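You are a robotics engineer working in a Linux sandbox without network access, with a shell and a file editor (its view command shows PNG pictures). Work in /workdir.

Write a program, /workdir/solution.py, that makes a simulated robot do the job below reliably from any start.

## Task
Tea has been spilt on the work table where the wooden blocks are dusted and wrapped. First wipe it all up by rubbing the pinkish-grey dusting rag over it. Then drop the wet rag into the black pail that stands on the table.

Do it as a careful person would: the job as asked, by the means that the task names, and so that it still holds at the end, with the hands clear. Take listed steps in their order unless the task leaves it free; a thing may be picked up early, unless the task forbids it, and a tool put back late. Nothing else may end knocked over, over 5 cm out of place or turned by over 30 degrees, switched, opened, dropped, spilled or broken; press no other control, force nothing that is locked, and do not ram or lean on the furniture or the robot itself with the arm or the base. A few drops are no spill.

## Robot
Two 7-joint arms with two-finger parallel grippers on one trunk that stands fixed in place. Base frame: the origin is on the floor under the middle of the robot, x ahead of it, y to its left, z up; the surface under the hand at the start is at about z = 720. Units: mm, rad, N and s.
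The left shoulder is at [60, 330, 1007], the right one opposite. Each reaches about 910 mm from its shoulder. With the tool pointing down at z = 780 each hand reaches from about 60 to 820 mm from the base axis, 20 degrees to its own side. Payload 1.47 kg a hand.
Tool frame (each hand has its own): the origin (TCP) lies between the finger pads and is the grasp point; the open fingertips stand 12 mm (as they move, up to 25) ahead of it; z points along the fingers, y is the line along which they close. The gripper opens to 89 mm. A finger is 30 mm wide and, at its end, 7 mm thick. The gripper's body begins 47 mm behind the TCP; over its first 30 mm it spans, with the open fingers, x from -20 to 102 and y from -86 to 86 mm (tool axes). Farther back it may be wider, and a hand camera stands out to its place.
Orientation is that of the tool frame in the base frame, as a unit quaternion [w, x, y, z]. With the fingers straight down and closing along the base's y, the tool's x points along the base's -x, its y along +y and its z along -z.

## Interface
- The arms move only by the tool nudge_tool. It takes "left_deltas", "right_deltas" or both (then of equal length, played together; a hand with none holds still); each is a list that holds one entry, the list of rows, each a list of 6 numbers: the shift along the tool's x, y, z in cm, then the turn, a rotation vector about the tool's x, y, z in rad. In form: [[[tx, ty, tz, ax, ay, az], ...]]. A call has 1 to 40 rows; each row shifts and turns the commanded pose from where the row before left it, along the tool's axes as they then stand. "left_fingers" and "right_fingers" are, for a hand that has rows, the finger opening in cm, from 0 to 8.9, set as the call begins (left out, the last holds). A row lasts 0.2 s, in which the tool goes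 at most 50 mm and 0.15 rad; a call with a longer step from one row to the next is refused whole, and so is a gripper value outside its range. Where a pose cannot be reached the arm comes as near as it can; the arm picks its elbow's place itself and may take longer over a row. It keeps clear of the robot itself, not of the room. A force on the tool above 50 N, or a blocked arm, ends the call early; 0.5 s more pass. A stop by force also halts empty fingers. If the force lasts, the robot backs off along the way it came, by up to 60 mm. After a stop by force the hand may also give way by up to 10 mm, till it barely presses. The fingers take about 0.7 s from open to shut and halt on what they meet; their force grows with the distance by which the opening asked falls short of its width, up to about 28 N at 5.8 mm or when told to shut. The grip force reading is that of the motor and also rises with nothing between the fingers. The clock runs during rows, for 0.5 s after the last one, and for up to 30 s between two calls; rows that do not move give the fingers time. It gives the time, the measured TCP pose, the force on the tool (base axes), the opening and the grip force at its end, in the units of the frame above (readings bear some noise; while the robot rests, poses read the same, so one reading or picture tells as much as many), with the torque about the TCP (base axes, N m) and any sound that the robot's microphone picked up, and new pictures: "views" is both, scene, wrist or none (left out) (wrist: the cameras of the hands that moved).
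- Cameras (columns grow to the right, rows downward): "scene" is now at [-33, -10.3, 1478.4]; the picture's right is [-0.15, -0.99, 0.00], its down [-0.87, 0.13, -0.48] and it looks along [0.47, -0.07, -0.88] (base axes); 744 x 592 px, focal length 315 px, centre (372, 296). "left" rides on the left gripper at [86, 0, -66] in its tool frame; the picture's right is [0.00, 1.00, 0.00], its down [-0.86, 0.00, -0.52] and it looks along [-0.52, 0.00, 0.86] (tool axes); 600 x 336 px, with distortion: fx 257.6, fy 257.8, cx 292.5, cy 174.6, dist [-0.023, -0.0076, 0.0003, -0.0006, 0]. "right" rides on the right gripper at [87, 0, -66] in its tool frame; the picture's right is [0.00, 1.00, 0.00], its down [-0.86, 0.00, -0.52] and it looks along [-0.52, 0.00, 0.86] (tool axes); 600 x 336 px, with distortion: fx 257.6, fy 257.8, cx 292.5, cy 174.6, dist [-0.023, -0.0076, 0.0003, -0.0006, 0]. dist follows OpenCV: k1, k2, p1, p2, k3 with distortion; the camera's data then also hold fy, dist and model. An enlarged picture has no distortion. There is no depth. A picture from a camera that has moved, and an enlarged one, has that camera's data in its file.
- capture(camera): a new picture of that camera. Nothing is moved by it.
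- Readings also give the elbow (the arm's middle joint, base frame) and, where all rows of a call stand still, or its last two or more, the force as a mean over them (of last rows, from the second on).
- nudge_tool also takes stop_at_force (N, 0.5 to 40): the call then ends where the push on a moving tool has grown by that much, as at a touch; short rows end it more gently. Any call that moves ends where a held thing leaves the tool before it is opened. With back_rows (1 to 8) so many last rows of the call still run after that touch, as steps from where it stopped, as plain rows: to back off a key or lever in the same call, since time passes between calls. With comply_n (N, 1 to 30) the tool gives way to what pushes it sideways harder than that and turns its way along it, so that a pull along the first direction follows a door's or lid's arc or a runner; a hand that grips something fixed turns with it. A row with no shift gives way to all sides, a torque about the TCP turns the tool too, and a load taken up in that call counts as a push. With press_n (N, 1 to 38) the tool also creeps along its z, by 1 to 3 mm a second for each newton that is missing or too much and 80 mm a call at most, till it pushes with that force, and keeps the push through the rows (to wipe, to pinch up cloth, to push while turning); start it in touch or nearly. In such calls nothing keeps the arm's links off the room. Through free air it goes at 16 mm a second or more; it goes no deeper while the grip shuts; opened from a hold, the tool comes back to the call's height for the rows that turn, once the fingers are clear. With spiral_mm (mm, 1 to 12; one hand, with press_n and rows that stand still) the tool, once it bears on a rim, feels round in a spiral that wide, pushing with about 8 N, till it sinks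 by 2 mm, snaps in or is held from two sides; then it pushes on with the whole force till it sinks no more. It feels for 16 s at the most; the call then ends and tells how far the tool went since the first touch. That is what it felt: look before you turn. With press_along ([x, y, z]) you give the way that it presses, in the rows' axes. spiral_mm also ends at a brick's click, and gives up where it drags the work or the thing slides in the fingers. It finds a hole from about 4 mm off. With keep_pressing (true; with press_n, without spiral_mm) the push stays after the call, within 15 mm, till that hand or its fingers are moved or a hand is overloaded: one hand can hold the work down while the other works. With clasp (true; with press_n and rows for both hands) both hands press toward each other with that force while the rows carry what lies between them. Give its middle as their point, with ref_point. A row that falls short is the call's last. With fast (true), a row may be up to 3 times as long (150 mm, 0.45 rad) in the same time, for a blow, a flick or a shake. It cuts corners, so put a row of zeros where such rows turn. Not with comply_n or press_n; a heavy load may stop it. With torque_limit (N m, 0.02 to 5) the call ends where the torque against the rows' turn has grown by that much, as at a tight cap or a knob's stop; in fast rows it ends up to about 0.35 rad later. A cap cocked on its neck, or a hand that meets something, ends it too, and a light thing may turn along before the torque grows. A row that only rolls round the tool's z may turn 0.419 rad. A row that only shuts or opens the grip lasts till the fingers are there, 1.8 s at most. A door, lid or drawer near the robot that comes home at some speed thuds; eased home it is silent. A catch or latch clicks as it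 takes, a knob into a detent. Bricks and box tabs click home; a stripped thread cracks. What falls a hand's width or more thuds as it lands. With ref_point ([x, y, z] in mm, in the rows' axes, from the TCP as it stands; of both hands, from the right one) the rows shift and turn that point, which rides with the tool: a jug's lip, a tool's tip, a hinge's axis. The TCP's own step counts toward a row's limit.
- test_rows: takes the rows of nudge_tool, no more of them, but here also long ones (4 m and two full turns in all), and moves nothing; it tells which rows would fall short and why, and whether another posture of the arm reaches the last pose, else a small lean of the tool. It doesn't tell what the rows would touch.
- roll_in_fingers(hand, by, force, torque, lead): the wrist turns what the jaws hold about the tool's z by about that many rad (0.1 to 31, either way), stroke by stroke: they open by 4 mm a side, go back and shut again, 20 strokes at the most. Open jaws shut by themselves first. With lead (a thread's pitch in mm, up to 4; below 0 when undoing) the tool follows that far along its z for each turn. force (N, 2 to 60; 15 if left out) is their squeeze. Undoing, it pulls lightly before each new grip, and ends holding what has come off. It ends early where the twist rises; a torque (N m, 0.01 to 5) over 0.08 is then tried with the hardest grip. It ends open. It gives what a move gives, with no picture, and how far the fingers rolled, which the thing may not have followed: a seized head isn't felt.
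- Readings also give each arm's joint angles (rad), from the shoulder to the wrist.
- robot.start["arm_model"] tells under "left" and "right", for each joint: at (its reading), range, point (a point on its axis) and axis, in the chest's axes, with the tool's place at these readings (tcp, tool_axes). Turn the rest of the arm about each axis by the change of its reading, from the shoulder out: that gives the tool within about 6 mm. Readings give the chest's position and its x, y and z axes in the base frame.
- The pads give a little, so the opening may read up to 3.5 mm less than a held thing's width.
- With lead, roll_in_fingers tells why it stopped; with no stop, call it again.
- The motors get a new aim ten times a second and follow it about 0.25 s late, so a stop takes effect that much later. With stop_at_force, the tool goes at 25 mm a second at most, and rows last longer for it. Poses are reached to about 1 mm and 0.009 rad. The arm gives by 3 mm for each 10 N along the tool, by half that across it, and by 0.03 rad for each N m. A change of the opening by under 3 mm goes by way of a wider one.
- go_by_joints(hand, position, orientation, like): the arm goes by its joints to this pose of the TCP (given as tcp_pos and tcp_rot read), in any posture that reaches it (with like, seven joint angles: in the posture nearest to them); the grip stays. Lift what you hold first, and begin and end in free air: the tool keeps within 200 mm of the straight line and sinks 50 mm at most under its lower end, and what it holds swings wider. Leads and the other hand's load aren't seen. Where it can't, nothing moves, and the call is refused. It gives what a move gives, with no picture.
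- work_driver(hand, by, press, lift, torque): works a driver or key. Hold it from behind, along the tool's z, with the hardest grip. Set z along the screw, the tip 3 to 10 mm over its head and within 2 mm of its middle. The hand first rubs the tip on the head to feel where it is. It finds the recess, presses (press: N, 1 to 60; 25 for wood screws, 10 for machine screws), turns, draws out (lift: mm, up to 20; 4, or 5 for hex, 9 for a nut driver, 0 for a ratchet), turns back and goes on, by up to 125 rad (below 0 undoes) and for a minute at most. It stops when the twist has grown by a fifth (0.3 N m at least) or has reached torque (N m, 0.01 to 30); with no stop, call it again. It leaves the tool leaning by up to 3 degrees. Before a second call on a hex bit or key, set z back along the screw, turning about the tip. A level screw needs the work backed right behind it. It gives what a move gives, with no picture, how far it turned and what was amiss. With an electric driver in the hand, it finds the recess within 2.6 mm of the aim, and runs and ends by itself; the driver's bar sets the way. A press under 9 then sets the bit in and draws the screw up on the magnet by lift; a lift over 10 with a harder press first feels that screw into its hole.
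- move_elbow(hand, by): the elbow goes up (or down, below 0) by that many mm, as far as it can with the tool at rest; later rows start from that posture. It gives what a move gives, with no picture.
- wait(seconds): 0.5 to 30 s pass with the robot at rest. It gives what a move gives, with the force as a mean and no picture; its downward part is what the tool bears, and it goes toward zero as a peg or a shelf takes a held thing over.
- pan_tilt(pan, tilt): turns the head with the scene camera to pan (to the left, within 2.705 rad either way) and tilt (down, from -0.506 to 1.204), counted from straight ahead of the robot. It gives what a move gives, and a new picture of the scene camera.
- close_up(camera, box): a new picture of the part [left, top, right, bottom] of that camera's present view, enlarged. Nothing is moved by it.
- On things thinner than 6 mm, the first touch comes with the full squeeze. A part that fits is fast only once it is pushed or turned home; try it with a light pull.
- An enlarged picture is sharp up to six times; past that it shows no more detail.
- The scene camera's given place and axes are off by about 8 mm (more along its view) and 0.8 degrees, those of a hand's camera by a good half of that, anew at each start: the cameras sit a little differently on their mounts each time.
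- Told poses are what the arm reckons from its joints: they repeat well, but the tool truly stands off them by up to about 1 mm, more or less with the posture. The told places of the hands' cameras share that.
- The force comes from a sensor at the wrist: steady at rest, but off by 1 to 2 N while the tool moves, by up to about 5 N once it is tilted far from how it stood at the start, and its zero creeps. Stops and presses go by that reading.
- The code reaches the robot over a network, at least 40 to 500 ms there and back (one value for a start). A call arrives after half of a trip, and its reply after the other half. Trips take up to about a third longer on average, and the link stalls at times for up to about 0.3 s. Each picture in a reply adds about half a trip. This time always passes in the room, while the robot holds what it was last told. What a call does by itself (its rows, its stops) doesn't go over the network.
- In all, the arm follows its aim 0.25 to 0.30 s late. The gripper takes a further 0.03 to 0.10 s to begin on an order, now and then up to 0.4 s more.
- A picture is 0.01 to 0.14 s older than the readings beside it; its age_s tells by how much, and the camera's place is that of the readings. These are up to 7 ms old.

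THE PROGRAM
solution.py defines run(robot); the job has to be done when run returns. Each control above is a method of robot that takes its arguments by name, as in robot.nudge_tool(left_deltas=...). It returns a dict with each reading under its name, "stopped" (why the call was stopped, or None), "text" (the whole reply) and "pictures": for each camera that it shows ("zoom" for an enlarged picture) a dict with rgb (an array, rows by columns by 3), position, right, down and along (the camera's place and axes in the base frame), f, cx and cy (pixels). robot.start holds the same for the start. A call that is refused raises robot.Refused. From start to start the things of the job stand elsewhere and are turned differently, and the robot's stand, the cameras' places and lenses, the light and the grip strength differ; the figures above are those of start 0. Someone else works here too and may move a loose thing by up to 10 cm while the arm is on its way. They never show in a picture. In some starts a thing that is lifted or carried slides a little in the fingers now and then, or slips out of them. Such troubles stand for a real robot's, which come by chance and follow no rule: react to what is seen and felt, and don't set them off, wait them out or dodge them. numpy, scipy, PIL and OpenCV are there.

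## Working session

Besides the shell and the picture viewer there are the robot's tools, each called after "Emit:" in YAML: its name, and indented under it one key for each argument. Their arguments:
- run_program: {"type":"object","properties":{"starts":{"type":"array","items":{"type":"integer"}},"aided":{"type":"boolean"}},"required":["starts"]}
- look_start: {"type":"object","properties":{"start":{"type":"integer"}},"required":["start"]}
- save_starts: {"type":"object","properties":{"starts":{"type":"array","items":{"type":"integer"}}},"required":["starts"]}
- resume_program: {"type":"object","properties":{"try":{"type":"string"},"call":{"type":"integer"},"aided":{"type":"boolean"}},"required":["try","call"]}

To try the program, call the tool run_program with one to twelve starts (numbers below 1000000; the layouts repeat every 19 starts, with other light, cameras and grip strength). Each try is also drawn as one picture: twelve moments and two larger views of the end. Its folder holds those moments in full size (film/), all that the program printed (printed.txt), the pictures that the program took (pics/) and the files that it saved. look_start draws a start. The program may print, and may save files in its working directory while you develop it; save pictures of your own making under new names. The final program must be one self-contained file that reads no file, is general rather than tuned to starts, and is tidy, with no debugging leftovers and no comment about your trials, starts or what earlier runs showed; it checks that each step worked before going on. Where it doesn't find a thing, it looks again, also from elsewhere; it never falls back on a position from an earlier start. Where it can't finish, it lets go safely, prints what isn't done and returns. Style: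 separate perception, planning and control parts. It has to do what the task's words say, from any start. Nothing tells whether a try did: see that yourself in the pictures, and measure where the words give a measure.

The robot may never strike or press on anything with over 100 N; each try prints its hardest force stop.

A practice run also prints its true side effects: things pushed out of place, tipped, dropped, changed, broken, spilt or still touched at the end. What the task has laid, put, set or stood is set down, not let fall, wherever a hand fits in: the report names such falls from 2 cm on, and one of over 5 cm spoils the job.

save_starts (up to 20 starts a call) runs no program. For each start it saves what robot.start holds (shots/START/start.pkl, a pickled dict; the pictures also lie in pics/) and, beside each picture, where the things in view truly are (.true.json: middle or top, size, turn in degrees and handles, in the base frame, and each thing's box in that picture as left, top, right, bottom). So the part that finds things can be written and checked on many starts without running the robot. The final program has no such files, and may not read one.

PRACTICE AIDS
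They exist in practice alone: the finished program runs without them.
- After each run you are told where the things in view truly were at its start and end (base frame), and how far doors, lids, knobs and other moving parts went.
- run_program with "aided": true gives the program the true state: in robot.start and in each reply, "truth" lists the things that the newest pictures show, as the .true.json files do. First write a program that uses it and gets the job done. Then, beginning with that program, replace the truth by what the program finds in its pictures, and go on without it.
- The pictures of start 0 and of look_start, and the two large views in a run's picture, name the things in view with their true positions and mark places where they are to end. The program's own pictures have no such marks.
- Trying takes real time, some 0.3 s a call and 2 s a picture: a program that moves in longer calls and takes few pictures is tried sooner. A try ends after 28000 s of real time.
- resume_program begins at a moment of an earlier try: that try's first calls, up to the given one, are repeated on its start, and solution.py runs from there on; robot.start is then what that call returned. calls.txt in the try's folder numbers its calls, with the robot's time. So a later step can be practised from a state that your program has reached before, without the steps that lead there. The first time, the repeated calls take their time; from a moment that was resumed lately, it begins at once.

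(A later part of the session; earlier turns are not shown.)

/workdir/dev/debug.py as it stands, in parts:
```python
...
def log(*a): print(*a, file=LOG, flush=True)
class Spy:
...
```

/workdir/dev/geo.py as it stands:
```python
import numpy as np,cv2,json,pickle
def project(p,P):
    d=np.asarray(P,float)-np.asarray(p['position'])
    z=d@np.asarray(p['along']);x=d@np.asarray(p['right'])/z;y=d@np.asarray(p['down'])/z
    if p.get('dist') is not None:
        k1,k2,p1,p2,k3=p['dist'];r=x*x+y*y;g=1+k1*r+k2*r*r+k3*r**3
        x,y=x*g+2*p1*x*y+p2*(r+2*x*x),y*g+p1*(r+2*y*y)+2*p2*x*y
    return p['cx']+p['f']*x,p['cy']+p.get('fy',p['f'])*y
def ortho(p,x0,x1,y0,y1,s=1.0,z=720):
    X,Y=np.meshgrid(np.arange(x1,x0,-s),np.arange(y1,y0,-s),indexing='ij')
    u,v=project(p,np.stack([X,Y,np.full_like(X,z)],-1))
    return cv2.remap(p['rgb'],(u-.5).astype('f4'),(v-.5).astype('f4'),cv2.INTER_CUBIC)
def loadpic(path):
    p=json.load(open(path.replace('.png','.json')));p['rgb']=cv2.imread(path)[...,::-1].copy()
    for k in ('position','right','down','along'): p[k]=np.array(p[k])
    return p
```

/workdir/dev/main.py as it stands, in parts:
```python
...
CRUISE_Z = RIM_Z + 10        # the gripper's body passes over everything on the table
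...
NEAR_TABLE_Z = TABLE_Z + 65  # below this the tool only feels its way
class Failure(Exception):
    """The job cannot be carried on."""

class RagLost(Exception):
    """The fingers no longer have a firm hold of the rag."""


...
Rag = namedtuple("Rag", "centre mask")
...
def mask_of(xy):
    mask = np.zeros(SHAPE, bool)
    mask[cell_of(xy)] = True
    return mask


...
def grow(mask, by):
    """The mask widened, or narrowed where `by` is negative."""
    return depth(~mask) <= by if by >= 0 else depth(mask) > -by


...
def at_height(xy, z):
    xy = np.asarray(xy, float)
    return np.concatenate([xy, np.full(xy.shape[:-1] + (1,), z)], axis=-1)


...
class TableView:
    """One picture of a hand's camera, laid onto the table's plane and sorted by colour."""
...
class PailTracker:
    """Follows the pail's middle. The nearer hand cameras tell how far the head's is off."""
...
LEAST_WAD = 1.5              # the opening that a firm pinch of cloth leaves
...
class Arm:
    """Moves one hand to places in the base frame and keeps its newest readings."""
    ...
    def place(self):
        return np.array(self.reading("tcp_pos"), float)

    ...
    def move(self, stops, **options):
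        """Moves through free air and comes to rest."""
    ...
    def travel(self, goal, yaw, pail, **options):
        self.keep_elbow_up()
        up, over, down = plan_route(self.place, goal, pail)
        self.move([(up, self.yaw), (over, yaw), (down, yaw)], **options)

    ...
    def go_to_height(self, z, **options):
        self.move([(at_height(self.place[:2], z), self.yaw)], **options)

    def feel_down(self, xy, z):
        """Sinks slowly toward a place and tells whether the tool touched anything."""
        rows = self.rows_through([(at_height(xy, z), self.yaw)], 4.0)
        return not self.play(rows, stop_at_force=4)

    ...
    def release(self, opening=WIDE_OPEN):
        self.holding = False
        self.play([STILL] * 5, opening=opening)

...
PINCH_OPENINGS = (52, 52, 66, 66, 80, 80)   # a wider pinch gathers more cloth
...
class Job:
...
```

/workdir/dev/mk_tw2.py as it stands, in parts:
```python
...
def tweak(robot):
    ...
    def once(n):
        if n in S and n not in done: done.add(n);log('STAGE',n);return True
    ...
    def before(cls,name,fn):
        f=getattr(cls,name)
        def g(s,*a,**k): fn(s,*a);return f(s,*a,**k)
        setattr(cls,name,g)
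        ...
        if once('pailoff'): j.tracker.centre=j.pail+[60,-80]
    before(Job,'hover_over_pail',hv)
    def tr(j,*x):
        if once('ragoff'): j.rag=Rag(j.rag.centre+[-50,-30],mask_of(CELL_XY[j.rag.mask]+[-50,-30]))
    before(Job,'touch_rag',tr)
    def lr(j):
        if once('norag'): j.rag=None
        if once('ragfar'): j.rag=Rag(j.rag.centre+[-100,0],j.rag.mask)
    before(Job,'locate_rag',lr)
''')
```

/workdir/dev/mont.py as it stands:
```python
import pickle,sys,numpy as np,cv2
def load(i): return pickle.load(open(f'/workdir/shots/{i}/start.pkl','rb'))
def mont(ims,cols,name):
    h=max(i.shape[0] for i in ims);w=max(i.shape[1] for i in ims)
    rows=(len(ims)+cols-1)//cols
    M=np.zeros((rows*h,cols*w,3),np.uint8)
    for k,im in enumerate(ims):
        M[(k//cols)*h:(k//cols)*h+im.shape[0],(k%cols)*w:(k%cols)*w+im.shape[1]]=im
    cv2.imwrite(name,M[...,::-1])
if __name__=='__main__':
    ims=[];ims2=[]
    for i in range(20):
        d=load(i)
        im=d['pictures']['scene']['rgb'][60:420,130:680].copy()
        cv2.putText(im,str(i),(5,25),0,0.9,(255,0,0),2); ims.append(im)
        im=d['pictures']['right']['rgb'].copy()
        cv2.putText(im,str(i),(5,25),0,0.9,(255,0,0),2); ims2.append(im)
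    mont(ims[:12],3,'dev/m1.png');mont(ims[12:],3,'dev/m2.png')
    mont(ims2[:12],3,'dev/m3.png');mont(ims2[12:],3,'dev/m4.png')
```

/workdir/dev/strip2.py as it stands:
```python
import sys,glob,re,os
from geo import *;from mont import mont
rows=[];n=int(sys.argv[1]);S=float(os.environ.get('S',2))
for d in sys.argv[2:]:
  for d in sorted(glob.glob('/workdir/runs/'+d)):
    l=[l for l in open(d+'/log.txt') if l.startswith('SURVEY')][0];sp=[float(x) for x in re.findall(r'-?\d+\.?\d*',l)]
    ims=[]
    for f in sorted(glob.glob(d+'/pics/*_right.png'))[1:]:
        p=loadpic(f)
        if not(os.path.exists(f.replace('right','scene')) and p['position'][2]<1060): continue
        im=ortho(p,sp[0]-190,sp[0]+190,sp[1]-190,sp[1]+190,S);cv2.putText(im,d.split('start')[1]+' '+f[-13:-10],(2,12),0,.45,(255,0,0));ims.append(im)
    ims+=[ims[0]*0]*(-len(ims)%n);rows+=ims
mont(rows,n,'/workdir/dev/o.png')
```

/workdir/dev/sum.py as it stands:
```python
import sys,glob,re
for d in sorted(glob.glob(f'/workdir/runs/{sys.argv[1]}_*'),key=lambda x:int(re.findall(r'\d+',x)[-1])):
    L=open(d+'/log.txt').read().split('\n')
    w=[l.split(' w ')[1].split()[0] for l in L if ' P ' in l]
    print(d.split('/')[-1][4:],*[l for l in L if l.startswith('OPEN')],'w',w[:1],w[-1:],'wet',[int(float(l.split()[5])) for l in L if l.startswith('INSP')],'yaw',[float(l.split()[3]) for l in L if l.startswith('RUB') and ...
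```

```bash
cd /workdir/dev && sed -n 505,930p main.py; wc -l main.py
```

```text
def plan_route(start, goal, pail):
    """Up, across and down: the corners of a way that stays above the things on the table."""
    line = np.linspace(start[:2], goal[:2], 30)
    over_pail = pail is None or np.linalg.norm(line - pail, axis=1).min() < PAIL_RIM_RADIUS + 80
    height = OVER_PAIL_Z if over_pail else CRUISE_Z
    return [at_height(start[:2], max(start[2], height)),
            at_height(goal[:2], max(goal[2], height)), goal]


# --------------------------------------------------------------------------------------------
# Control: one arm
# --------------------------------------------------------------------------------------------

MOST_ROWS = 40
LONGEST_STEP = 45.0
LONGEST_TURN = 0.14
CARRY_STEP = 30.0
WIDE_OPEN = 88.0
LEAST_WAD = 1.5              # the opening that a firm pinch of cloth leaves
STILL = [0.0] * 6
ELBOW_UP = [0.0, 0.3, 0.0, 1.8, 0.0, 1.5, 0.0]   # joint angles with the wrist's roll in mid-range


class Arm:
    """Moves one hand to places in the base frame and keeps its newest readings."""

    def __init__(self, robot, side):
        self.robot, self.side = robot, side
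        self.outward = 1.0 if side == "left" else -1.0
        self.reach = Reach(robot.start, side)
        self.reply = robot.start
        self.holding = False

    def reading(self, name):
        return self.reply[f"{self.side}_{name}"]

    @property
    def place(self):
        return np.array(self.reading("tcp_pos"), float)

    @property
    def rotation(self):
        return Rotation.from_quat(np.roll(self.reading("tcp_rot"), -1))

    @property
    def yaw(self):
        """The tool's yaw, counted through full turns as the wrist has rolled."""
        _, x, y, _ = self.reading("tcp_rot")
        rough = self.reach.bearing(self.place) - self.roll
        return rough + wrap(2 * np.arctan2(y, x) - rough)

    @property
    def roll(self):
        return self.reach.roll_sign * self.reading("joint angles")[6]

    @property
    def fingertips(self):
        return self.place + self.rotation.apply([0.0, 0.0, 25.0])

    def yaws_at(self, place, preferred=None):
        """The yaws that the wrist can roll to at a place, the nearest to the preferred first."""
        preferred = self.yaw if preferred is None else preferred
        centred = self.yaw + self.roll + self.reach.bearing(place) - self.reach.bearing(self.place)
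        rolls = wrap(preferred + np.arange(-12, 12) * np.pi / 12 - centred)
        yaws = centred + rolls[np.abs(rolls) < self.reach.roll_limit]
        return sorted(yaws, key=lambda yaw: abs(wrap(yaw - preferred)) + 0.2 * abs(yaw - self.yaw))

    def rows_through(self, stops, step):
        """Rows that lead through stops of (place, yaw) within the limits of a row."""
        place, yaw, rotation = self.place, self.yaw, self.rotation
        rows = []
        for goal, goal_yaw in stops:
            count = int(max(np.linalg.norm(goal - place) / step, abs(goal_yaw - yaw) / 0.12)) + 1
            for to, to_yaw in zip(np.linspace(place, goal, count + 1)[1:],
                                  np.linspace(yaw, goal_yaw, count + 1)[1:]):
                turn = (rotation.inv() * self.reach.attitude(to, to_yaw)).as_rotvec()
                parts = int(np.linalg.norm(turn) / LONGEST_TURN) + 1
                for _ in range(parts):
                    shift = rotation.inv().apply(to - place) / parts
                    rows.append(np.r_[shift / 10, turn / parts].tolist())
                    rotation = rotation * Rotation.from_rotvec(turn / parts)
                place, yaw = to, to_yaw
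        return rows

    def play(self, rows, opening=None, views=None, **options):
        """Plays rows and tells whether they all ran. Raises RagLost where the grip gives out."""
        if opening is not None:
            options[f"{self.side}_fingers"] = opening / 10
        for first in range(0, len(rows), MOST_ROWS):
            if views and first + MOST_ROWS >= len(rows):
                options["views"] = views
            options[f"{self.side}_deltas"] = [rows[first:first + MOST_ROWS]]
            self.reply = self.robot.nudge_tool(**options)
            if self.holding and self.reading("gripper_width") < LEAST_WAD:
                raise RagLost
            if self.reply["stopped"]:
                return False
        return True

    def move(self, stops, **options):
        """Moves through free air and comes to rest."""
        rows = self.rows_through(stops, CARRY_STEP if self.holding else LONGEST_STEP)
        if self.play(rows + [STILL], **options):
            return
        why = self.reply["stopped"]
        if self.holding and "force" not in why and "blocked" not in why:
            raise RagLost
        raise Failure(f"the {self.side} arm was stopped: {why}")

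    def travel(self, goal, yaw, pail, **options):
        self.keep_elbow_up()
        up, over, down = plan_route(self.place, goal, pail)
        self.move([(up, self.yaw), (over, yaw), (down, yaw)], **options)

    def is_at(self, xy, tolerance):
        return np.linalg.norm(self.place[:2] - xy) < tolerance

    def park(self):
        """Moves the hand to its own side, high above the table and out of the other's way."""
        aside = np.array([300.0, 600 * self.outward, max(self.place[2], OVER_PAIL_Z + 80)])
        yaw = self.yaw + self.reach.bearing(aside) - self.reach.bearing(self.place)
        self.move([(at_height(self.place[:2], aside[2]), self.yaw), (aside, yaw)])

    def unfold(self):
        """Takes up the posture that reaches farthest to all sides: elbow up, camera ahead."""
        ready = at_height(self.reach.shoulder[:2] + [500.0, 0.0], OVER_PAIL_Z + 30)
        orientation = np.roll(self.reach.attitude(ready, 0.0).as_quat(), 1)
        try:
            self.reply = self.robot.go_by_joints(hand=self.side, position=ready.tolist(),
                                                 orientation=orientation.tolist(), like=ELBOW_UP)
        except self.robot.Refused:
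            self.travel(ready, 0.0, None)

    def keep_elbow_up(self):
        """Lifts the elbow where it has crept out to the side."""
        across = heading(self.reach.bearing(self.place) + np.pi / 2)
        if abs((self.reading("elbow") - self.reach.shoulder)[:2] @ across) > 100:
            with suppress(self.robot.Refused):
                self.reply = self.robot.move_elbow(hand=self.side, by=100)

    def go_to_height(self, z, **options):
        self.move([(at_height(self.place[:2], z), self.yaw)], **options)

    def feel_down(self, xy, z):
        """Sinks slowly toward a place and tells whether the tool touched anything."""
        rows = self.rows_through([(at_height(xy, z), self.yaw)], 4.0)
        return not self.play(rows, stop_at_force=4)

    def press(self, rows, force, **options):
        downward = self.rotation.inv().apply([0.0, 0.0, -1.0]).tolist()
        return self.play(rows, press_n=force, press_along=downward, **options)

    def pinch(self):
        """Shuts the fingers while they bear lightly on the table; tells whether they hold cloth."""
        self.press([STILL] * 6, 4, opening=0.0)
        self.holding = self.reading("gripper_width") >= LEAST_WAD
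        return self.holding

    def rub(self, path, force):
        """Follows a path on the table with a steady push, until its end or a stop."""
        yaw = self.yaw
        for part in np.array_split(path, len(path) // MOST_ROWS + 1):
            stops = [(at_height(xy, self.place[2]), yaw) for xy in part]
            if not self.press(self.rows_through(stops, 20.0), force):
                return

    def release(self, opening=WIDE_OPEN):
        self.holding = False
        self.play([STILL] * 5, opening=opening)

    def picture(self):
        """The hand camera's picture from the last move, or else a new one."""
        pictures = self.reply.get("pictures") or {}
        if self.side not in pictures:
            pictures = self.robot.capture(camera=self.side)["pictures"]
        return pictures[self.side]


# --------------------------------------------------------------------------------------------
# The job
# --------------------------------------------------------------------------------------------

PINCH_OPENINGS = (52, 52, 66, 66, 80, 80)   # a wider pinch gathers more cloth
RUB_FORCE = 7
SOAKING_INSETS = (38, 28, 18)    # the first passes stay within the puddle so as not to spread it
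SOAKING_ROWS = 140
MOST_PASSES = 18
MOST_PICKS = 8
SEARCH_PLACES = ((700, 300), (650, 50), (600, 520), (480, 0))    # ahead, and to the arm's side
INSPECTION_OFFSETS = ((50, 200), (0, 40), (110, 170))


class Job:
    def __init__(self, robot):
        self.robot = robot
        self.arms = {side: Arm(robot, side) for side in ("right", "left")}
        self.arm = self.arms["right"]
        self.map = TableMap()
        self.tracker = PailTracker()
        self.spill = self.rag = None
        self.passes = 0
        self.polished = self.table_dry = self.rag_in_pail = False

    @property
    def pail(self):
        return self.tracker.centre

    def do(self):
        self.survey()
        for _ in range(MOST_PICKS):
            try:
                self.pick_rag()
                self.wipe()
                self.lower_into_pail()
                self.arm.release()
            except RagLost:
                print("The rag slipped in the fingers.")
                self.lay_down_rag()
            self.check_pail()
            if self.rag_in_pail:
                return
        raise Failure("the rag cannot be kept in the fingers")

    # Finding things

    def survey(self):
        """Finds the tea and the pail, chooses the hand and moves the other one aside."""
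        pictures = self.robot.start["pictures"]
        self.tracker.update(pictures)
        views = [TableView(pictures[side]) for side in self.arms]
        spills = [spill for spill in (view.find_spill() for view in views) if spill is not None]
        if spills and middle(max(spills, key=area))[1] > 0:
            self.arm = self.arms["left"]
            views.reverse()
        for arm in self.arms.values():
            if arm is not self.arm:
                arm.park()
        self.arm.unfold()
        for view in chain(views, self.search_views()):
            self.spill = view.find_spill()
            if self.spill is not None:
                self.rag = view.find_rag()
                self.map.wet = self.spill
                self.map.suspect_near(self.spill)
                self.map.add_free(view, self.rag)
                self.locate_pail()
                return
        raise Failure("no tea is to be seen")

    def search_views(self):
        """Views of the table from high places all around."""
        for x, y in SEARCH_PLACES:
            yield self.look_from(np.array([x, y * self.arm.outward, OVER_PAIL_Z + 60]))

    def look_from(self, place, views="wrist"):
        arm = self.arm
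        arm.travel(place, arm.yaws_at(place, 0.0)[0], self.pail, views=views)
        picture = arm.picture()
        return TableView(picture, held_cloth(picture, arm.fingertips) if arm.holding else None)

    def locate_pail(self):
        """Looks for the pail with the head, and then with the hand from several places."""
        if self.tracker.update(self.robot.capture(camera="scene")["pictures"]):
            return
        for pan in (0.6, -0.6, 0.0):
            if self.tracker.update(self.robot.pan_tilt(pan=pan, tilt=1.0)["pictures"]):
                return
        for _ in self.search_views():
            if self.tracker.update(self.arm.reply["pictures"]):
                return
        raise Failure("the pail is not to be seen")

    def locate_rag(self):
        """Looks at the rag from close above, searching for it where it is not at its last place."""
        search = self.search_views()
        for _ in range(2 * len(SEARCH_PLACES)):
            if self.rag is None:
                self.rag = next(filter(None, (view.find_rag() for view in search)), None)
            if self.rag is None:
                break
            expected = self.rag.centre
            view = self.look_from(plan_look(expected + [50.0, 0.0], CRUISE_Z, self.arm.reach))
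            self.rag = view.find_rag()
            self.map.add_free(view, self.rag)
            if self.rag is not None and np.linalg.norm(self.rag.centre - expected) < 60:
                return
        raise Failure("the rag is not to be seen")

    # Picking the rag up

    def pick_rag(self):
        for opening in PINCH_OPENINGS:
            self.locate_rag()
            if self.passes or (self.rag.mask & self.spill).any():
                self.map.suspect_near(self.rag.mask, 30)
            if self.touch_rag(opening) and self.arm.pinch():
                return
            self.arm.go_to_height(max(self.arm.place[2], NEAR_TABLE_Z - 20))
            self.arm.release(opening)
        raise Failure("the rag cannot be pinched")

    def touch_rag(self, opening):
        """Sets the open fingers on the rag; tells whether it still lies where it was seen."""
        arm = self.arm
        xy, yaw, room = plan_pinch(self.rag, self.map.clearance(self.pail),
                                   arm.yaws_at(self.rag.centre), arm.reach)
        above = NEAR_TABLE_Z + 25 if room > 0 else CRUISE_Z - 50
        arm.travel(at_height(xy, above), yaw, self.pail, opening=opening, views="wrist")
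        return (arm.is_at(xy, 15) and rag_lies_at(arm.picture(), self.rag)
                and arm.feel_down(xy, TABLE_Z - 10) and arm.place[2] < NEAR_TABLE_Z
                and rag_lies_at(arm.picture(), self.rag))

    def lay_down_rag(self):
        """Opens the hand; cloth that still hangs from it is first lowered onto the table."""
        arm = self.arm
        arm.holding = False
        xy = arm.place[:2]
        hanging = np.count_nonzero(held_cloth(arm.picture(), arm.fingertips)) > 1000
        if hanging and not arm.is_at(self.pail, 35) and arm.place[2] > NEAR_TABLE_Z:
            xy, yaw, _ = plan_pinch(self.rag, self.map.clearance(self.pail),
                                    arm.yaws_at(self.rag.centre), arm.reach)
            arm.travel(at_height(xy, CRUISE_Z - 50), yaw, self.pail)
            arm.feel_down(xy, NEAR_TABLE_Z - 25)
        arm.release(PINCH_OPENINGS[0])
        self.rag = Rag(xy, grow(mask_of(xy), 20))

    # Wiping

    def wipe(self):
        """Rubs and looks in turn until the table is dry, with one last pass over all of it."""
        while True:
            self.inspect()
            if not self.table_dry and not self.passes:
                self.spill = filled(grow(grow(self.map.wet, 6), -6))
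            if not self.table_dry and self.passes < len(SOAKING_INSETS):
                inner = depth(self.spill)
                self.rub_over(inner >= min(SOAKING_INSETS[self.passes], inner.max()), SOAKING_ROWS)
            elif not self.table_dry and self.passes < MOST_PASSES:
                self.rub_over(self.map.wet)
            elif not self.polished:
                self.rub_over(self.spill | grow(self.map.ever_wet, -RUB_RADIUS))
                self.polished = True
            else:
                return

    def inspect(self):
        """Looks past the held rag at every place that may be wet."""
        self.map.unchecked |= self.map.wet | self.spill
        for ahead, aside in INSPECTION_OFFSETS:
            xy = middle(self.map.unchecked) + [ahead, aside * self.arm.outward]
            view = self.look_from(plan_look(xy, CRUISE_Z + 20, self.arm.reach), views="both")
            self.tracker.update(self.arm.reply["pictures"])
            self.map.add_free(view)
            self.map.add_wet(view)
            if area(self.map.unchecked) < 400:
                break
        self.table_dry = not self.map.wet.any()

    def rub_over(self, region, least_rows=0):
        arm = self.arm
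        yaw, path = plan_rub(region, self.map.clearance(self.pail), arm.yaws_at(middle(region)),
                             sense=(-1) ** self.passes)
        while len(path) < least_rows:
            path = np.concatenate([path, path[::-1]])[:least_rows]
        arm.travel(at_height(path[0], NEAR_TABLE_Z), yaw, self.pail)
        self.map.suspect_near(mask_of(path))
        if not arm.feel_down(path[0], TABLE_Z - 10):
            raise Failure("the table is not felt under the rag")
        self.passes += 1
        arm.rub(path, RUB_FORCE)

    # Dropping the rag

    def hover_over_pail(self):
        """Goes above the pail, again and again until new pictures show it right below."""
        arm = self.arm
        for _ in range(4):
            above = at_height(self.pail, OVER_PAIL_Z)
            yaw = arm.yaws_at(above, arm.reach.bearing(above))[0]
            arm.travel(above, yaw, self.pail, views="both")
            if not self.tracker.update(arm.reply["pictures"]):
                self.locate_pail()
            if arm.is_at(self.pail, 25):
                return
        raise Failure("the hand does not get above the pail")

    def lower_into_pail(self):
        """Sinks the fingers into the pail's mouth, with the gripper's body above the rim."""
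        arm = self.arm
        for _ in range(3):
            self.hover_over_pail()
            low = RIM_Z - 20 + 115 * np.sin(arm.reach.lean(at_height(self.pail, RIM_Z)))
            arm.move([(at_height(self.pail, low + 65), arm.yaw)])
            touched = arm.feel_down(self.pail, low)
            self.tracker.update(self.robot.capture(camera="scene")["pictures"])
            if not touched and arm.is_at(self.pail, 35):
                return
        raise Failure("the hand does not get into the pail's mouth")

    def check_pail(self):
        """Looks into the pail if the rag left the hand near it."""
        if self.arm.is_at(self.pail, PAIL_RIM_RADIUS + 120):
            self.rag = None
            self.hover_over_pail()
            self.rag_in_pail = cloth_in_pail(self.arm.picture(), self.pail) > 800

    # Ending

    def withdraw(self):
        """Leaves the hand open, empty and high above the table."""
        if self.arm.holding:
            self.lay_down_rag()
        self.arm.park()

    def report(self):
        undone = [text for done, text in ((self.table_dry, "the tea is not all wiped up"),
                                          (self.rag_in_pail, "the rag is not in the pail"))
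                  if not done]
        if undone:
            return f"Not done: {' and '.join(undone)}."
        return "Done: the tea is wiped up and the rag is in the pail."


def run(robot):
937 main.py
```

```bash
cd /workdir/dev && python - <<'EOF'
s=open('main.py').read()
def rep(a,b,n=1):
    global s
    assert s.count(a)==n,(s.count(a),a)
    s=s.replace(a,b)
rep('class RagLost(Exception):','class RagLost(Failure):')
rep('''< LEAST_WAD:
                raise RagLost
''','''< LEAST_WAD:
                raise RagLost("the fingers have shut on next to nothing")
''')
rep('''        why = self.reply["stopped"]
        if self.holding and "force" not in why and "blocked" not in why:
            raise RagLost
        raise Failure(f"the {self.side} arm was stopped: {why}")
''','''        why = f"the {self.side} arm was stopped: {self.reply['stopped']}"
        raise Failure(why) if "force" in why or "blocked" in why else RagLost(why)
''')
rep('''            except RagLost:
                print("The rag slipped in the fingers.")
''','''            except RagLost as reason:
                print(f"The rag slipped: {reason}.")
''')
rep('''        xy = arm.place[:2]
        hanging =''','''        hanging =''')
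rep('''            arm.travel(at_height(xy, CRUISE_Z - 50), yaw, self.pail)
            arm.feel_down(xy, NEAR_TABLE_Z - 25)
        arm.release(PINCH_OPENINGS[0])
        self.rag = Rag(xy, grow(mask_of(xy), 20))
''','''            with suppress(RagLost):
                arm.travel(at_height(xy, CRUISE_Z - 50), yaw, self.pail)
                arm.feel_down(xy, NEAR_TABLE_Z - 25)
        arm.release(PINCH_OPENINGS[0])
        self.rag = Rag(arm.place[:2], grow(mask_of(arm.place[:2]), 20))
''')
rep('''    def go_to_height(self, z, **options):
        self.move([(at_height(self.place[:2], z), self.yaw)], **options)
''','''    def rise_to(self, z):
        self.move([(at_height(self.place[:2], max(self.place[2], z)), self.yaw)])
''')
rep('self.arm.go_to_height(max(self.arm.place[2], NEAR_TABLE_Z - 20))','self.arm.rise_to(NEAR_TABLE_Z - 20)')
open('main.py','w').write(s)

s=open('mk_tw2.py').read()
rep("""    before(Job,'locate_rag',lr)
""","""    before(Job,'locate_rag',lr)
    def ro2(j,*x):
        if j.passes==1 and once('hanging'): raise RagLost('staged')
    before(Job,'rub_over',ro2)
    pin=Arm.pinch
    def pinch(a):
        r=pin(a)
        if once('miss'): a.holding=False;return False
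        return r
    Arm.pinch=pinch
    if 'refuse' in S:
        def ref(s,**k): raise robot.Refused('staged')
        Spy.go_by_joints=ref
    if 'leftarm' in S:
        ini=Job.__init__
        def init(j,r): ini(j,r);j.arm=j.arms['left']
        Job.__init__=init
    if 'nospill' in S:
        fs=TableView.find_spill;c=[0]
        def f(v): c[0]+=1;return fs(v) if c[0]>4 else None
        TableView.find_spill=f
    if 'nopail' in S:
        up=PailTracker.update;c2=[0]
        def u(t,p): c2[0]+=1;r=c2[0]>2 and up(t,p);log('TRACK',r,t.centre);return r
        PailTracker.update=u
""")
open('mk_tw2.py','w').write(s)
EOF
python mk_tw2.py 39=refuse 42=leftarm 52=far 54=corner 40=hanging 41=miss 43=nospill 44=nopail 48=none 72=none 47=none 80=none && cd .. && cat dev/main.py dev/debug.py dev/tw2.py > solution.py && python -c "import solution" && rm -f log.txt
```

```text
(no output)
```

Emit:
run_program:
  starts: [39,40,41,42,43,44,47,48,52,54,72,80]

```text
start 39: the program ran to its end; ended at 268 s after 53 calls; force stops 0; side effects: none; picture: runs/014_start39/film.png
truly, at the start (base frame, mm): dusting rag middle [674.0, -294.0, 727.0], its own corners [[644.0, -341.0, 730.0], [621.0, -330.0, 722.0], [664.0, -273.0, 731.0], [651.0, -249.0, 721.0]], 32% lying open; black pail middle [389.0, 216.0, 830.0], turned -7.0 degrees
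truly, at the end (base frame, mm): dusting rag middle [385.0, 222.0, 734.0], its own corners [[394.0, 172.0, 732.0], [426.0, 216.0, 732.0], [358.0, 204.0, 740.0], [358.0, 203.0, 726.0]], 24% lying open; black pail middle [389.0, 216.0, 830.0], turned -7.0 degrees; tape strip middle [536.0, -586.0, 786.0], turned -91.0 degrees; tape strip middle [536.0, -535.0, 786.0], turned -91.0 degrees
truly, parts that move: tape roll turns from 0 (shut) to 360 (open) degrees: 0 at the start, 0 to 0 on the way, 0 at the end
Done: the tea is wiped up and the rag is in the pail.

start 40: the program ran to its end; ended at 336 s after 68 calls; force stops 0; side effects: none; picture: runs/014_start40/film.png
truly, at the start (base frame, mm): dusting rag middle [724.0, -294.0, 727.0], its own corners [[694.0, -341.0, 730.0], [671.0, -331.0, 722.0], [714.0, -273.0, 731.0], [701.0, -249.0, 721.0]], 32% lying open; black pail middle [423.0, 142.0, 830.0], turned 98.0 degrees
truly, at the end (base frame, mm): dusting rag middle [439.0, 130.0, 735.0], its own corners [[466.0, 116.0, 724.0], [462.0, 98.0, 724.0], [426.0, 137.0, 748.0], [420.0, 127.0, 729.0]], 22% lying open; black pail middle [423.0, 142.0, 830.0], turned 98.0 degrees
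truly, parts that move: tape roll turns from 0 (shut) to 360 (open) degrees: 0 at the start, 0 to 0 on the way, 0 at the end; near storage box clip turns from 0 (shut) to 70 (open) degrees: 0 at the start, 0 to 0 on the way, 0 at the end
The rag slipped: staged.
Done: the tea is wiped up and the rag is in the pail.

start 41: the program ran to its end; ended at 382 s after 70 calls; force stops 0; side effects: none; picture: runs/014_start41/film.png
truly, at the start (base frame, mm): dusting rag middle [674.0, -294.0, 727.0], its own corners [[644.0, -341.0, 730.0], [621.0, -331.0, 722.0], [664.0, -273.0, 731.0], [651.0, -249.0, 721.0]], 32% lying open; black pail middle [325.0, 83.0, 830.0], turned -21.0 degrees
truly, at the end (base frame, mm): dusting rag middle [329.0, 97.0, 734.0], its own corners [[337.0, 33.0, 724.0], [325.0, 46.0, 724.0], [333.0, 97.0, 755.0], [287.0, 79.0, 733.0]], 24% lying open; black pail middle [325.0, 83.0, 830.0], turned -21.0 degrees; tape strip middle [535.0, -586.0, 786.0], turned -91.0 degrees; tape strip middle [536.0, -535.0, 786.0], turned -91.0 degrees
truly, parts that move: tape roll turns from 0 (shut) to 360 (open) degrees: 0 at the start, 0 to 0 on the way, 0 at the end; near storage box clip turns from 0 (shut) to 70 (open) degrees: 0 at the start, 0 to 0 on the way, 0 at the end
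Done: the tea is wiped up and the rag is in the pail.

start 42: the program ran to its end; ended at 118 s after 47 calls; force stops 0; side effects: rag was laid on the spill, not wiped over it; picture: runs/014_start42/film.png
truly, at the start (base frame, mm): dusting rag middle [674.0, -244.0, 727.0], its own corners [[644.0, -291.0, 730.0], [621.0, -281.0, 722.0], [664.0, -223.0, 731.0], [651.0, -199.0, 721.0]], 32% lying open; black pail middle [331.0, -28.0, 830.0], turned 128.0 degrees
truly, at the end (base frame, mm): dusting rag middle [675.0, -244.0, 727.0], its own corners [[644.0, -291.0, 730.0], [621.0, -281.0, 722.0], [665.0, -225.0, 731.0], [652.0, -194.0, 721.0]], 32% lying open; black pail middle [332.0, -23.0, 830.0], turned 123.0 degrees; plain pale blue parcel middle [921.0, -252.0, 840.0], turned 0.0 degrees; foil-wrapped parcel middle [920.0, -299.0, 840.0], turned 0.0 degrees; foil-wrapped parcel middle [922.0, -206.0, 840.0], turned 0.0 degrees; holographic blue parcel middle [901.0, -133.0, 840.0], turned -87.0 degrees; plain pale blue parcel middle [892.0, -317.0, 806.0], turned -90.0 degrees; dark blue parcel middle [920.0, -346.0, 840.0], turned 0.0 degrees; foil-wrapped parcel middle [902.0, -223.0, 806.0], turned -90.0 degrees; plain pale blue parcel middle [895.0, -217.0, 772.0], turned -88.0 degrees; round wooden lid middle [798.0, -386.0, 746.0], turned -88.0 degrees; foil-wrapped parcel middle [922.0, -151.0, 806.0], turned 1.0 degrees; foil-wrapped parcel middle [904.0, -310.0, 772.0], turned -88.0 degrees; holographic blue parcel middle [953.0, -131.0, 840.0], turned -87.0 degrees; round wooden lid middle [816.0, -418.0, 753.0], turned -104.0 degrees; holographic blue parcel middle [895.0, -36.0, 840.0], turned -87.0 degrees
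Stopped: the rag cannot be pinched.
Not done: the tea is not all wiped up and the rag is not in the pail.

start 43: the program ran to its end; ended at 253 s after 53 calls; force stops 0; side effects: none; picture: runs/014_start43/film.png
truly, at the start (base frame, mm): dusting rag middle [674.0, -294.0, 727.0], its own corners [[644.0, -341.0, 730.0], [621.0, -331.0, 722.0], [664.0, -273.0, 731.0], [651.0, -249.0, 721.0]], 32% lying open; black pail middle [385.0, 135.0, 830.0], turned -91.0 degrees
truly, at the end (base frame, mm): dusting rag middle [401.0, 150.0, 733.0], its own corners [[413.0, 98.0, 724.0], [375.0, 116.0, 724.0], [386.0, 169.0, 742.0], [361.0, 141.0, 724.0]], 23% lying open; black pail middle [385.0, 135.0, 830.0], turned -91.0 degrees; tape strip middle [535.0, -586.0, 786.0], turned -91.0 degrees; tape strip middle [536.0, -535.0, 786.0], turned -91.0 degrees
truly, parts that move: tape roll turns from 0 (shut) to 360 (open) degrees: 0 at the start, 0 to 0 on the way, 0 at the end
Done: the tea is wiped up and the rag is in the pail.

start 44: the program ran to its end; ended at 267 s after 53 calls; force stops 0; side effects: none; picture: runs/014_start44/film.png
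truly, at the start (base frame, mm): dusting rag middle [674.0, -344.0, 727.0], its own corners [[644.0, -391.0, 730.0], [621.0, -381.0, 722.0], [664.0, -323.0, 731.0], [651.0, -299.0, 721.0]], 32% lying open; black pail middle [330.0, 10.0, 830.0], turned 143.0 degrees
truly, at the end (base frame, mm): dusting rag middle [333.0, 24.0, 733.0], its own corners [[352.0, -35.0, 724.0], [328.0, -10.0, 724.0], [320.0, 16.0, 738.0], [302.0, 13.0, 724.0]], 23% lying open; black pail middle [330.0, 10.0, 830.0], turned 143.0 degrees; tape strip middle [536.0, -585.0, 786.0], turned -91.0 degrees; tape strip middle [535.0, -636.0, 786.0], turned -91.0 degrees
truly, parts that move: tape roll turns from 0 (shut) to 360 (open) degrees: 0 at the start, 0 to 0 on the way, 0 at the end; near storage box clip turns from 0 (shut) to 70 (open) degrees: 0 at the start, 0 to 0 on the way, 0 at the end
Done: the tea is wiped up and the rag is in the pail.

start 47: the program ran to its end; ended at 255 s after 51 calls; force stops 0; side effects: none; picture: runs/014_start47/film.png
truly, at the start (base frame, mm): dusting rag middle [674.0, -344.0, 727.0], its own corners [[644.0, -391.0, 730.0], [621.0, -381.0, 722.0], [664.0, -323.0, 731.0], [651.0, -299.0, 721.0]], 32% lying open; black pail middle [343.0, 9.0, 830.0], turned -6.0 degrees
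truly, at the end (base frame, mm): dusting rag middle [343.0, 5.0, 732.0], its own corners [[344.0, -40.0, 729.0], [312.0, -44.0, 726.0], [331.0, 10.0, 739.0], [313.0, 7.0, 726.0]], 24% lying open; black pail middle [343.0, 9.0, 830.0], turned -6.0 degrees; tape strip middle [536.0, -585.0, 786.0], turned -91.0 degrees; tape strip middle [535.0, -636.0, 786.0], turned -91.0 degrees
truly, parts that move: tape roll turns from 0 (shut) to 360 (open) degrees: 0 at the start, 0 to 0 on the way, 0 at the end
Done: the tea is wiped up and the rag is in the pail.

start 48: the program ran to its end; ended at 266 s after 52 calls; force stops 0; side effects: none; picture: runs/014_start48/film.png
truly, at the start (base frame, mm): dusting rag middle [674.0, -344.0, 727.0], its own corners [[644.0, -391.0, 730.0], [621.0, -381.0, 722.0], [664.0, -323.0, 731.0], [651.0, -299.0, 721.0]], 32% lying open; black pail middle [325.0, 37.0, 830.0], turned 154.0 degrees
truly, at the end (base frame, mm): dusting rag middle [337.0, 43.0, 732.0], its own corners [[344.0, -14.0, 731.0], [327.0, -26.0, 724.0], [322.0, 92.0, 729.0], [309.0, 50.0, 737.0]], 28% lying open; black pail middle [325.0, 37.0, 830.0], turned 154.0 degrees; tape strip middle [536.0, -585.0, 786.0], turned -91.0 degrees
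truly, parts that move: tape roll turns from 0 (shut) to 360 (open) degrees: 0 at the start, 0 to 0 on the way, 0 at the end
Done: the tea is wiped up and the rag is in the pail.

start 52: the program ran to its end; ended at 524 s after 110 calls; force stops 0; side effects: none; picture: runs/014_start52/film.png
truly, at the start (base frame, mm): dusting rag middle [724.0, -294.0, 727.0], its own corners [[694.0, -341.0, 730.0], [671.0, -331.0, 722.0], [714.0, -273.0, 731.0], [701.0, -249.0, 721.0]], 32% lying open; black pail middle [443.0, 55.0, 830.0], turned -2.0 degrees
truly, at the end (base frame, mm): dusting rag middle [449.0, 60.0, 733.0], its own corners [[387.0, 61.0, 740.0], [420.0, 42.0, 728.0], [487.0, 67.0, 747.0], [443.0, 117.0, 738.0]], 25% lying open; black pail middle [443.0, 55.0, 830.0], turned -2.0 degrees
truly, parts that move: tape roll turns from 0 (shut) to 360 (open) degrees: 0 at the start, 0 to 0 on the way, 0 at the end; near storage box clip turns from 0 (shut) to 70 (open) degrees: 0 at the start, 0 to 0 on the way, 0 at the end
The rag slipped: the fingers have shut on next to nothing.
Done: the tea is wiped up and the rag is in the pail.

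start 54: the program ran to its end; ended at 297 s after 65 calls; force stops 0; side effects: none; picture: runs/014_start54/film.png
truly, at the start (base frame, mm): dusting rag middle [724.0, -344.0, 727.0], its own corners [[694.0, -391.0, 730.0], [671.0, -381.0, 722.0], [714.0, -323.0, 731.0], [701.0, -299.0, 721.0]], 32% lying open; black pail middle [370.0, -121.0, 830.0], turned -43.0 degrees
truly, at the end (base frame, mm): dusting rag middle [383.0, -105.0, 733.0], its own corners [[368.0, -144.0, 730.0], [369.0, -156.0, 733.0], [382.0, -61.0, 744.0], [346.0, -86.0, 730.0]], 25% lying open; black pail middle [370.0, -121.0, 830.0], turned -43.0 degrees; foil wrapping sheet middle [410.0, 650.0, 721.0], its own corners [[338.0, 745.0, 721.0], [325.0, 566.0, 720.0], [484.0, 555.0, 720.0], [495.0, 733.0, 721.0]], 100% lying open
truly, parts that move: tape roll turns from 0 (shut) to 360 (open) degrees: 0 at the start, 0 to 0 on the way, 0 at the end
The rag slipped: the fingers have shut on next to nothing.
Done: the tea is wiped up and the rag is in the pail.

start 72: the program ran to its end; ended at 251 s after 51 calls; force stops 0; side effects: none; picture: runs/014_start72/film.png
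truly, at the start (base frame, mm): dusting rag middle [674.0, -294.0, 727.0], its own corners [[644.0, -341.0, 730.0], [621.0, -331.0, 722.0], [664.0, -273.0, 731.0], [651.0, -249.0, 721.0]], 32% lying open; black pail middle [357.0, 108.0, 830.0], turned 17.0 degrees
truly, at the end (base frame, mm): dusting rag middle [363.0, 116.0, 732.0], its own corners [[311.0, 111.0, 751.0], [349.0, 55.0, 730.0], [353.0, 134.0, 741.0], [326.0, 110.0, 732.0]], 29% lying open; black pail middle [357.0, 108.0, 830.0], turned 17.0 degrees; tape strip middle [535.0, -586.0, 786.0], turned -91.0 degrees; tape strip middle [536.0, -535.0, 786.0], turned -91.0 degrees
truly, parts that move: tape roll turns from 0 (shut) to 360 (open) degrees: 0 at the start, 0 to 0 on the way, 0 at the end
Done: the tea is wiped up and the rag is in the pail.

start 80: the program ran to its end; ended at 250 s after 52 calls; force stops 0; side effects: none; picture: runs/014_start80/film.png
truly, at the start (base frame, mm): dusting rag middle [674.0, -244.0, 727.0], its own corners [[644.0, -291.0, 730.0], [621.0, -281.0, 722.0], [664.0, -223.0, 731.0], [651.0, -199.0, 721.0]], 32% lying open; black pail middle [331.0, -28.0, 830.0], turned 128.0 degrees
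truly, at the end (base frame, mm): dusting rag middle [332.0, -11.0, 732.0], its own corners [[364.0, -68.0, 724.0], [323.0, -53.0, 726.0], [315.0, 14.0, 742.0], [301.0, -23.0, 727.0]], 25% lying open; black pail middle [331.0, -28.0, 830.0], turned 128.0 degrees; tape strip middle [535.0, -536.0, 786.0], turned -91.0 degrees; tape strip middle [536.0, -485.0, 786.0], turned -91.0 degrees
truly, parts that move: tape roll turns from 0 (shut) to 360 (open) degrees: 0 at the start, 0 to 0 on the way, 0 at the end; near storage box clip turns from 0 (shut) to 70 (open) degrees: 0 at the start, 0 to 0 on the way, 0 at the end; gift box lid turns from 0 (shut) to 100 (open) degrees: -0 at the start, -0 to -0 on the way, -0 at the end
Done: the tea is wiped up and the rag is in the pail.
```

```bash
cd /workdir/dev && python sum.py 014; cut -c1-200 ../runs/014_start42/log.txt | head -24; echo; grep -E "CALL|TRACK" ../runs/014_start39/log.txt | head -12; grep -E "CALL|TRACK|SURV" ../runs/014_start44/log.txt | head -7; for i in 52 41 40; do echo == $i; grep -E "^RAG|STAGE| r 6 .* P" ../runs/014_start$i/log.txt | cut -c1-120;  grep -E "stopped in" ../runs/014_start$i/log.txt | cut -c1-40 | head -6; done; S=2.6 python strip2.py 10 '014_start52' '014_start41' '014_start40'
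```

```text
start39 OPEN ['refuse'] w ['6.0'] ['3.6'] wet [10700, 11320, 7500, 1440, 0, 0] yaw [] ['INPAIL 4320.0'] looks 1
start40 OPEN ['hanging'] w ['5.9'] ['4.3'] wet [10416, 12548, 12448, 8988, 5852, 376, 0, 0] yaw [] ['INPAIL 3872.0'] looks 2
start41 OPEN ['miss'] w ['6.4'] ['4.8'] wet [10632, 12644, 14452, 14028, 3624, 0, 0] yaw [] ['INPAIL 5036.0'] looks 2
start42 OPEN ['leftarm'] w ['0.0'] ['0.0'] wet [] yaw [] [] looks 6
start43 OPEN ['nospill'] w ['6.8'] ['6.1'] wet [10508, 11924, 5660, 276, 0, 0] yaw [] ['INPAIL 4780.0'] looks 1
start44 OPEN ['nopail'] w ['6.1'] ['4.9'] wet [10512, 12852, 5720, 608, 0, 0] yaw [] ['INPAIL 4688.0'] looks 1
start47 OPEN ['none'] w ['6.5'] ['6.1'] wet [10140, 12656, 4360, 576, 0, 0] yaw [] ['INPAIL 4620.0'] looks 1
start48 OPEN ['none'] w ['5.9'] ['4.9'] wet [10208, 11388, 6232, 1928, 0, 0] yaw [] ['INPAIL 6004.0'] looks 1
start52 OPEN ['far'] w ['6.8'] ['3.7'] wet [10544, 10544, 10536, 10052, 8504, 3556, 1456, 1988, 0, 0] yaw [-0.26] ['INPAIL 4784.0'] looks 2
start54 OPEN ['corner'] w ['4.3'] ['3.5'] wet [10008, 11512, 6620, 3720, 0, 0] yaw [] ['INPAIL 5564.0'] looks 2
start72 OPEN ['none'] w ['6.4'] ['4.8'] wet [10304, 12736, 6688, 236, 0, 0] yaw [] ['INPAIL 5264.0'] looks 1
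start80 OPEN ['none'] w ['6.9'] ['6.4'] wet [10800, 12192, 5544, 456, 0, 0] yaw [] ['INPAIL 5348.0'] looks 1
OPEN ['leftarm']
  t 5.0 r 12 [299.9, -600.2, 1235.6] F [0.1, 0.0, 0.0] w 88.8 0.1 q7 -2.173 el [-18.1, -484.9, 1249.1]   
  CALL go_by_joints 8.6 None [-18.1, -484.9, 1249.1]
SURVEY [614.2 -72.9] 10748.0 [ 668.9 -239.7] [331.3 -21.6]
  t 13.2 l 15 [635.3, -167.5, 948.4] F [-0.1, 0.2, -0.3] w 88.8 0.0 q7 0.777 el [263.1, 170.9, 1155.0]   
RAG [ 671.4 -246.8] 7736.0
  t 16.8 l 13 [672.4, -245.8, 809.0] F [0.0, 0.0, -0.2] w 52.0 0.1 q7 0.14 el [288.0, 144.8, 1059.2]   
STAYED True 5772.0 6344.0
  t 21.1 l 25 [680.0, -250.3, 773.6] F [0.0, 0.1, -0.2] w 52.0 0.0 q7 0.206 el [289.3, 141.1, 1028.1]  stopped in row 18 (left hand): the arm was blocked (forearm on somethi ['the left forearm leant o
STAYED True 4416.0 4744.0
  t 23.9 l 6 [690.5, -252.0, 786.1] F [0.0, 0.2, -0.2] w 0.0 20.4 q7 0.204 el [289.0, 140.9, 1021.0] P stopped in row 6 (left hand): the arm was blocked (forearm on somethin ['the left forearm leant o
  t 25.1 l 2 [690.9, -251.3, 784.8] F [0.1, 0.3, -0.2] w 0.0 20.8 q7 0.157 el [290.1, 141.1, 1018.0]   ['the left forearm leant on something, up to 5 N', 'hardest press of base, trunk or arm so far: 5
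  t 27.2 l 5 [691.0, -251.2, 784.9] F [0.1, 0.2, -0.2] w 52.5 0.0 q7 0.157 el [290.1, 141.1, 1018.0]   ['hardest press of base, trunk or arm so far: 58 N', 'stops so far: 2']
  t 30.5 l 13 [638.2, -174.7, 949.9] F [0.2, 0.0, 0.0] w 52.5 0.0 q7 0.764 el [262.1, 167.0, 1153.0]   ['hardest press of base, trunk or arm so far: 58 N', 'stops so far: 2']
RAG [ 671.9 -246.2] 7880.0
  t 34.4 l 13 [672.6, -246.1, 809.6] F [-0.3, 0.3, 0.0] w 52.5 0.0 q7 0.119 el [286.0, 144.0, 1059.1]   ['hardest press of base, trunk or arm so far: 58 N', 'stops so far: 2']
STAYED True 5868.0 6404.0
  t 38.6 l 25 [681.5, -250.1, 776.4] F [-0.2, 0.1, -1.1] w 52.5 0.1 q7 0.195 el [287.0, 139.1, 1030.0]  stopped in row 17 (left hand): the arm was blocked (forearm on somethi ['the left forearm leant 
STAYED True 4520.0 4968.0
  t 41.5 l 6 [690.4, -251.5, 785.3] F [0.0, 0.2, -0.6] w 0.0 22.3 q7 0.188 el [287.0, 139.0, 1023.0] P stopped in row 6 (left hand): the arm was blocked (forearm on somethin ['the left forearm leant o
  t 42.6 l 2 [690.6, -251.6, 785.1] F [0.0, 0.1, -0.3] w 0.0 22.9 q7 0.147 el [288.2, 139.0, 1018.9]   ['hardest press of base, trunk or arm so far: 58 N', 'stops so far: 4']
  t 44.7 l 5 [690.6, -251.7, 785.2] F [0.0, 0.1, -0.2] w 51.2 0.0 q7 0.148 el [288.2, 139.0, 1018.9]   ['hardest press of base, trunk or arm so far: 58 N', 'stops so far: 4']
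  t 48.1 l 13 [638.5, -173.7, 950.0] F [0.1, -0.1, -0.2] w 51.5 0.1 q7 0.747 el [259.9, 164.9, 1152.0]   ['hardest press of base, trunk or arm so far: 58 N', 'stops so far: 4']
RAG [ 672.2 -246.2] 7892.0

  CALL move_elbow 6.8 None [-40.0, -373.1, 1283.9]
TRACK False None
  CALL go_by_joints 8.6 None [136.8, -330.0, 1295.1]
TRACK False None
  CALL pan_tilt 10.9 None [136.8, -330.0, 1295.1]
TRACK True [323.   6.]
SURVEY [ 607.3 -179.4] 10344.0 [ 662.3 -344.5] [323.   6.]
TRACK True [322.9   6. ]
== 52
RAG [ 722.1 -292.6] 8388.0
  t 26.8 r 6 [723.3, -291.1, 748.2] F [0.6, 1.2, 4.0] w 6.8 7.3 q7 0.058 el [326.0, -313.0, 1139.1] P  
STAGE far
RAG [ 843.  -288.3] 8320.0
  t 63.4 r 6 [845.5, -280.8, 751.3] F [1.0, 0.7, 3.8] w 3.7 28.1 q7 -2.625 el [353.1, -345.9, 1055.1] P  
  t 19.6 r 25 [723.1, -291.5, 745.9] F [
  t 59.4 r 25 [844.4, -282.3, 751.4] F [
  t 85.2 r 19 [679.8, -125.5, 750.3] F [
  t 134.2 r 19 [669.1, -132.5, 749.4] F 
  t 183.6 r 19 [672.1, -122.0, 752.1] F 
  t 233.0 r 19 [671.3, -120.0, 750.5] F 
== 41
RAG [ 673.2 -290.6] 8120.0
  t 28.2 r 6 [674.3, -289.8, 748.4] F [0.4, 1.2, 3.8] w 6.4 12.2 q7 0.065 el [301.1, -317.1, 1180.9] P  
STAGE miss
RAG [ 670.5 -288.2] 6040.0
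  t 50.3 r 6 [670.6, -289.2, 747.3] F [0.1, 0.1, 4.6] w 6.0 10.2 q7 0.082 el [299.1, -314.9, 1184.0] P  
  t 20.7 r 25 [674.0, -290.2, 745.9] F [
  t 42.8 r 25 [670.0, -289.1, 745.1] F [
  t 62.0 r 19 [633.2, -121.6, 748.2] F [
  t 105.8 r 19 [622.1, -129.1, 748.9] F 
  t 150.0 r 19 [624.5, -120.3, 749.2] F 
  t 194.3 r 19 [622.6, -120.0, 748.2] F 
== 40
RAG [ 713.7 -297.9] 7988.0
  t 23.6 r 6 [714.7, -297.7, 747.7] F [0.5, 0.6, 4.2] w 5.9 20.9 q7 -0.014 el [322.0, -306.0, 1147.1] P  
STAGE hanging
RAG [ 712.5 -296.7] 4464.0
  t 95.2 r 6 [712.6, -294.9, 746.4] F [0.5, 0.9, 4.2] w 4.3 28.6 q7 0.019 el [322.0, -310.9, 1148.0] P  
  t 20.0 r 25 [713.7, -298.5, 744.9] F [
  t 34.5 r 19 [673.8, -129.3, 750.3] F [
  t 92.2 r 25 [712.2, -296.6, 744.0] F [
  t 107.5 r 20 [664.7, -137.0, 746.9] F 
  t 150.8 r 20 [664.4, -127.1, 746.6] F 
  t 194.8 r 19 [643.8, -119.9, 746.7] F 
```

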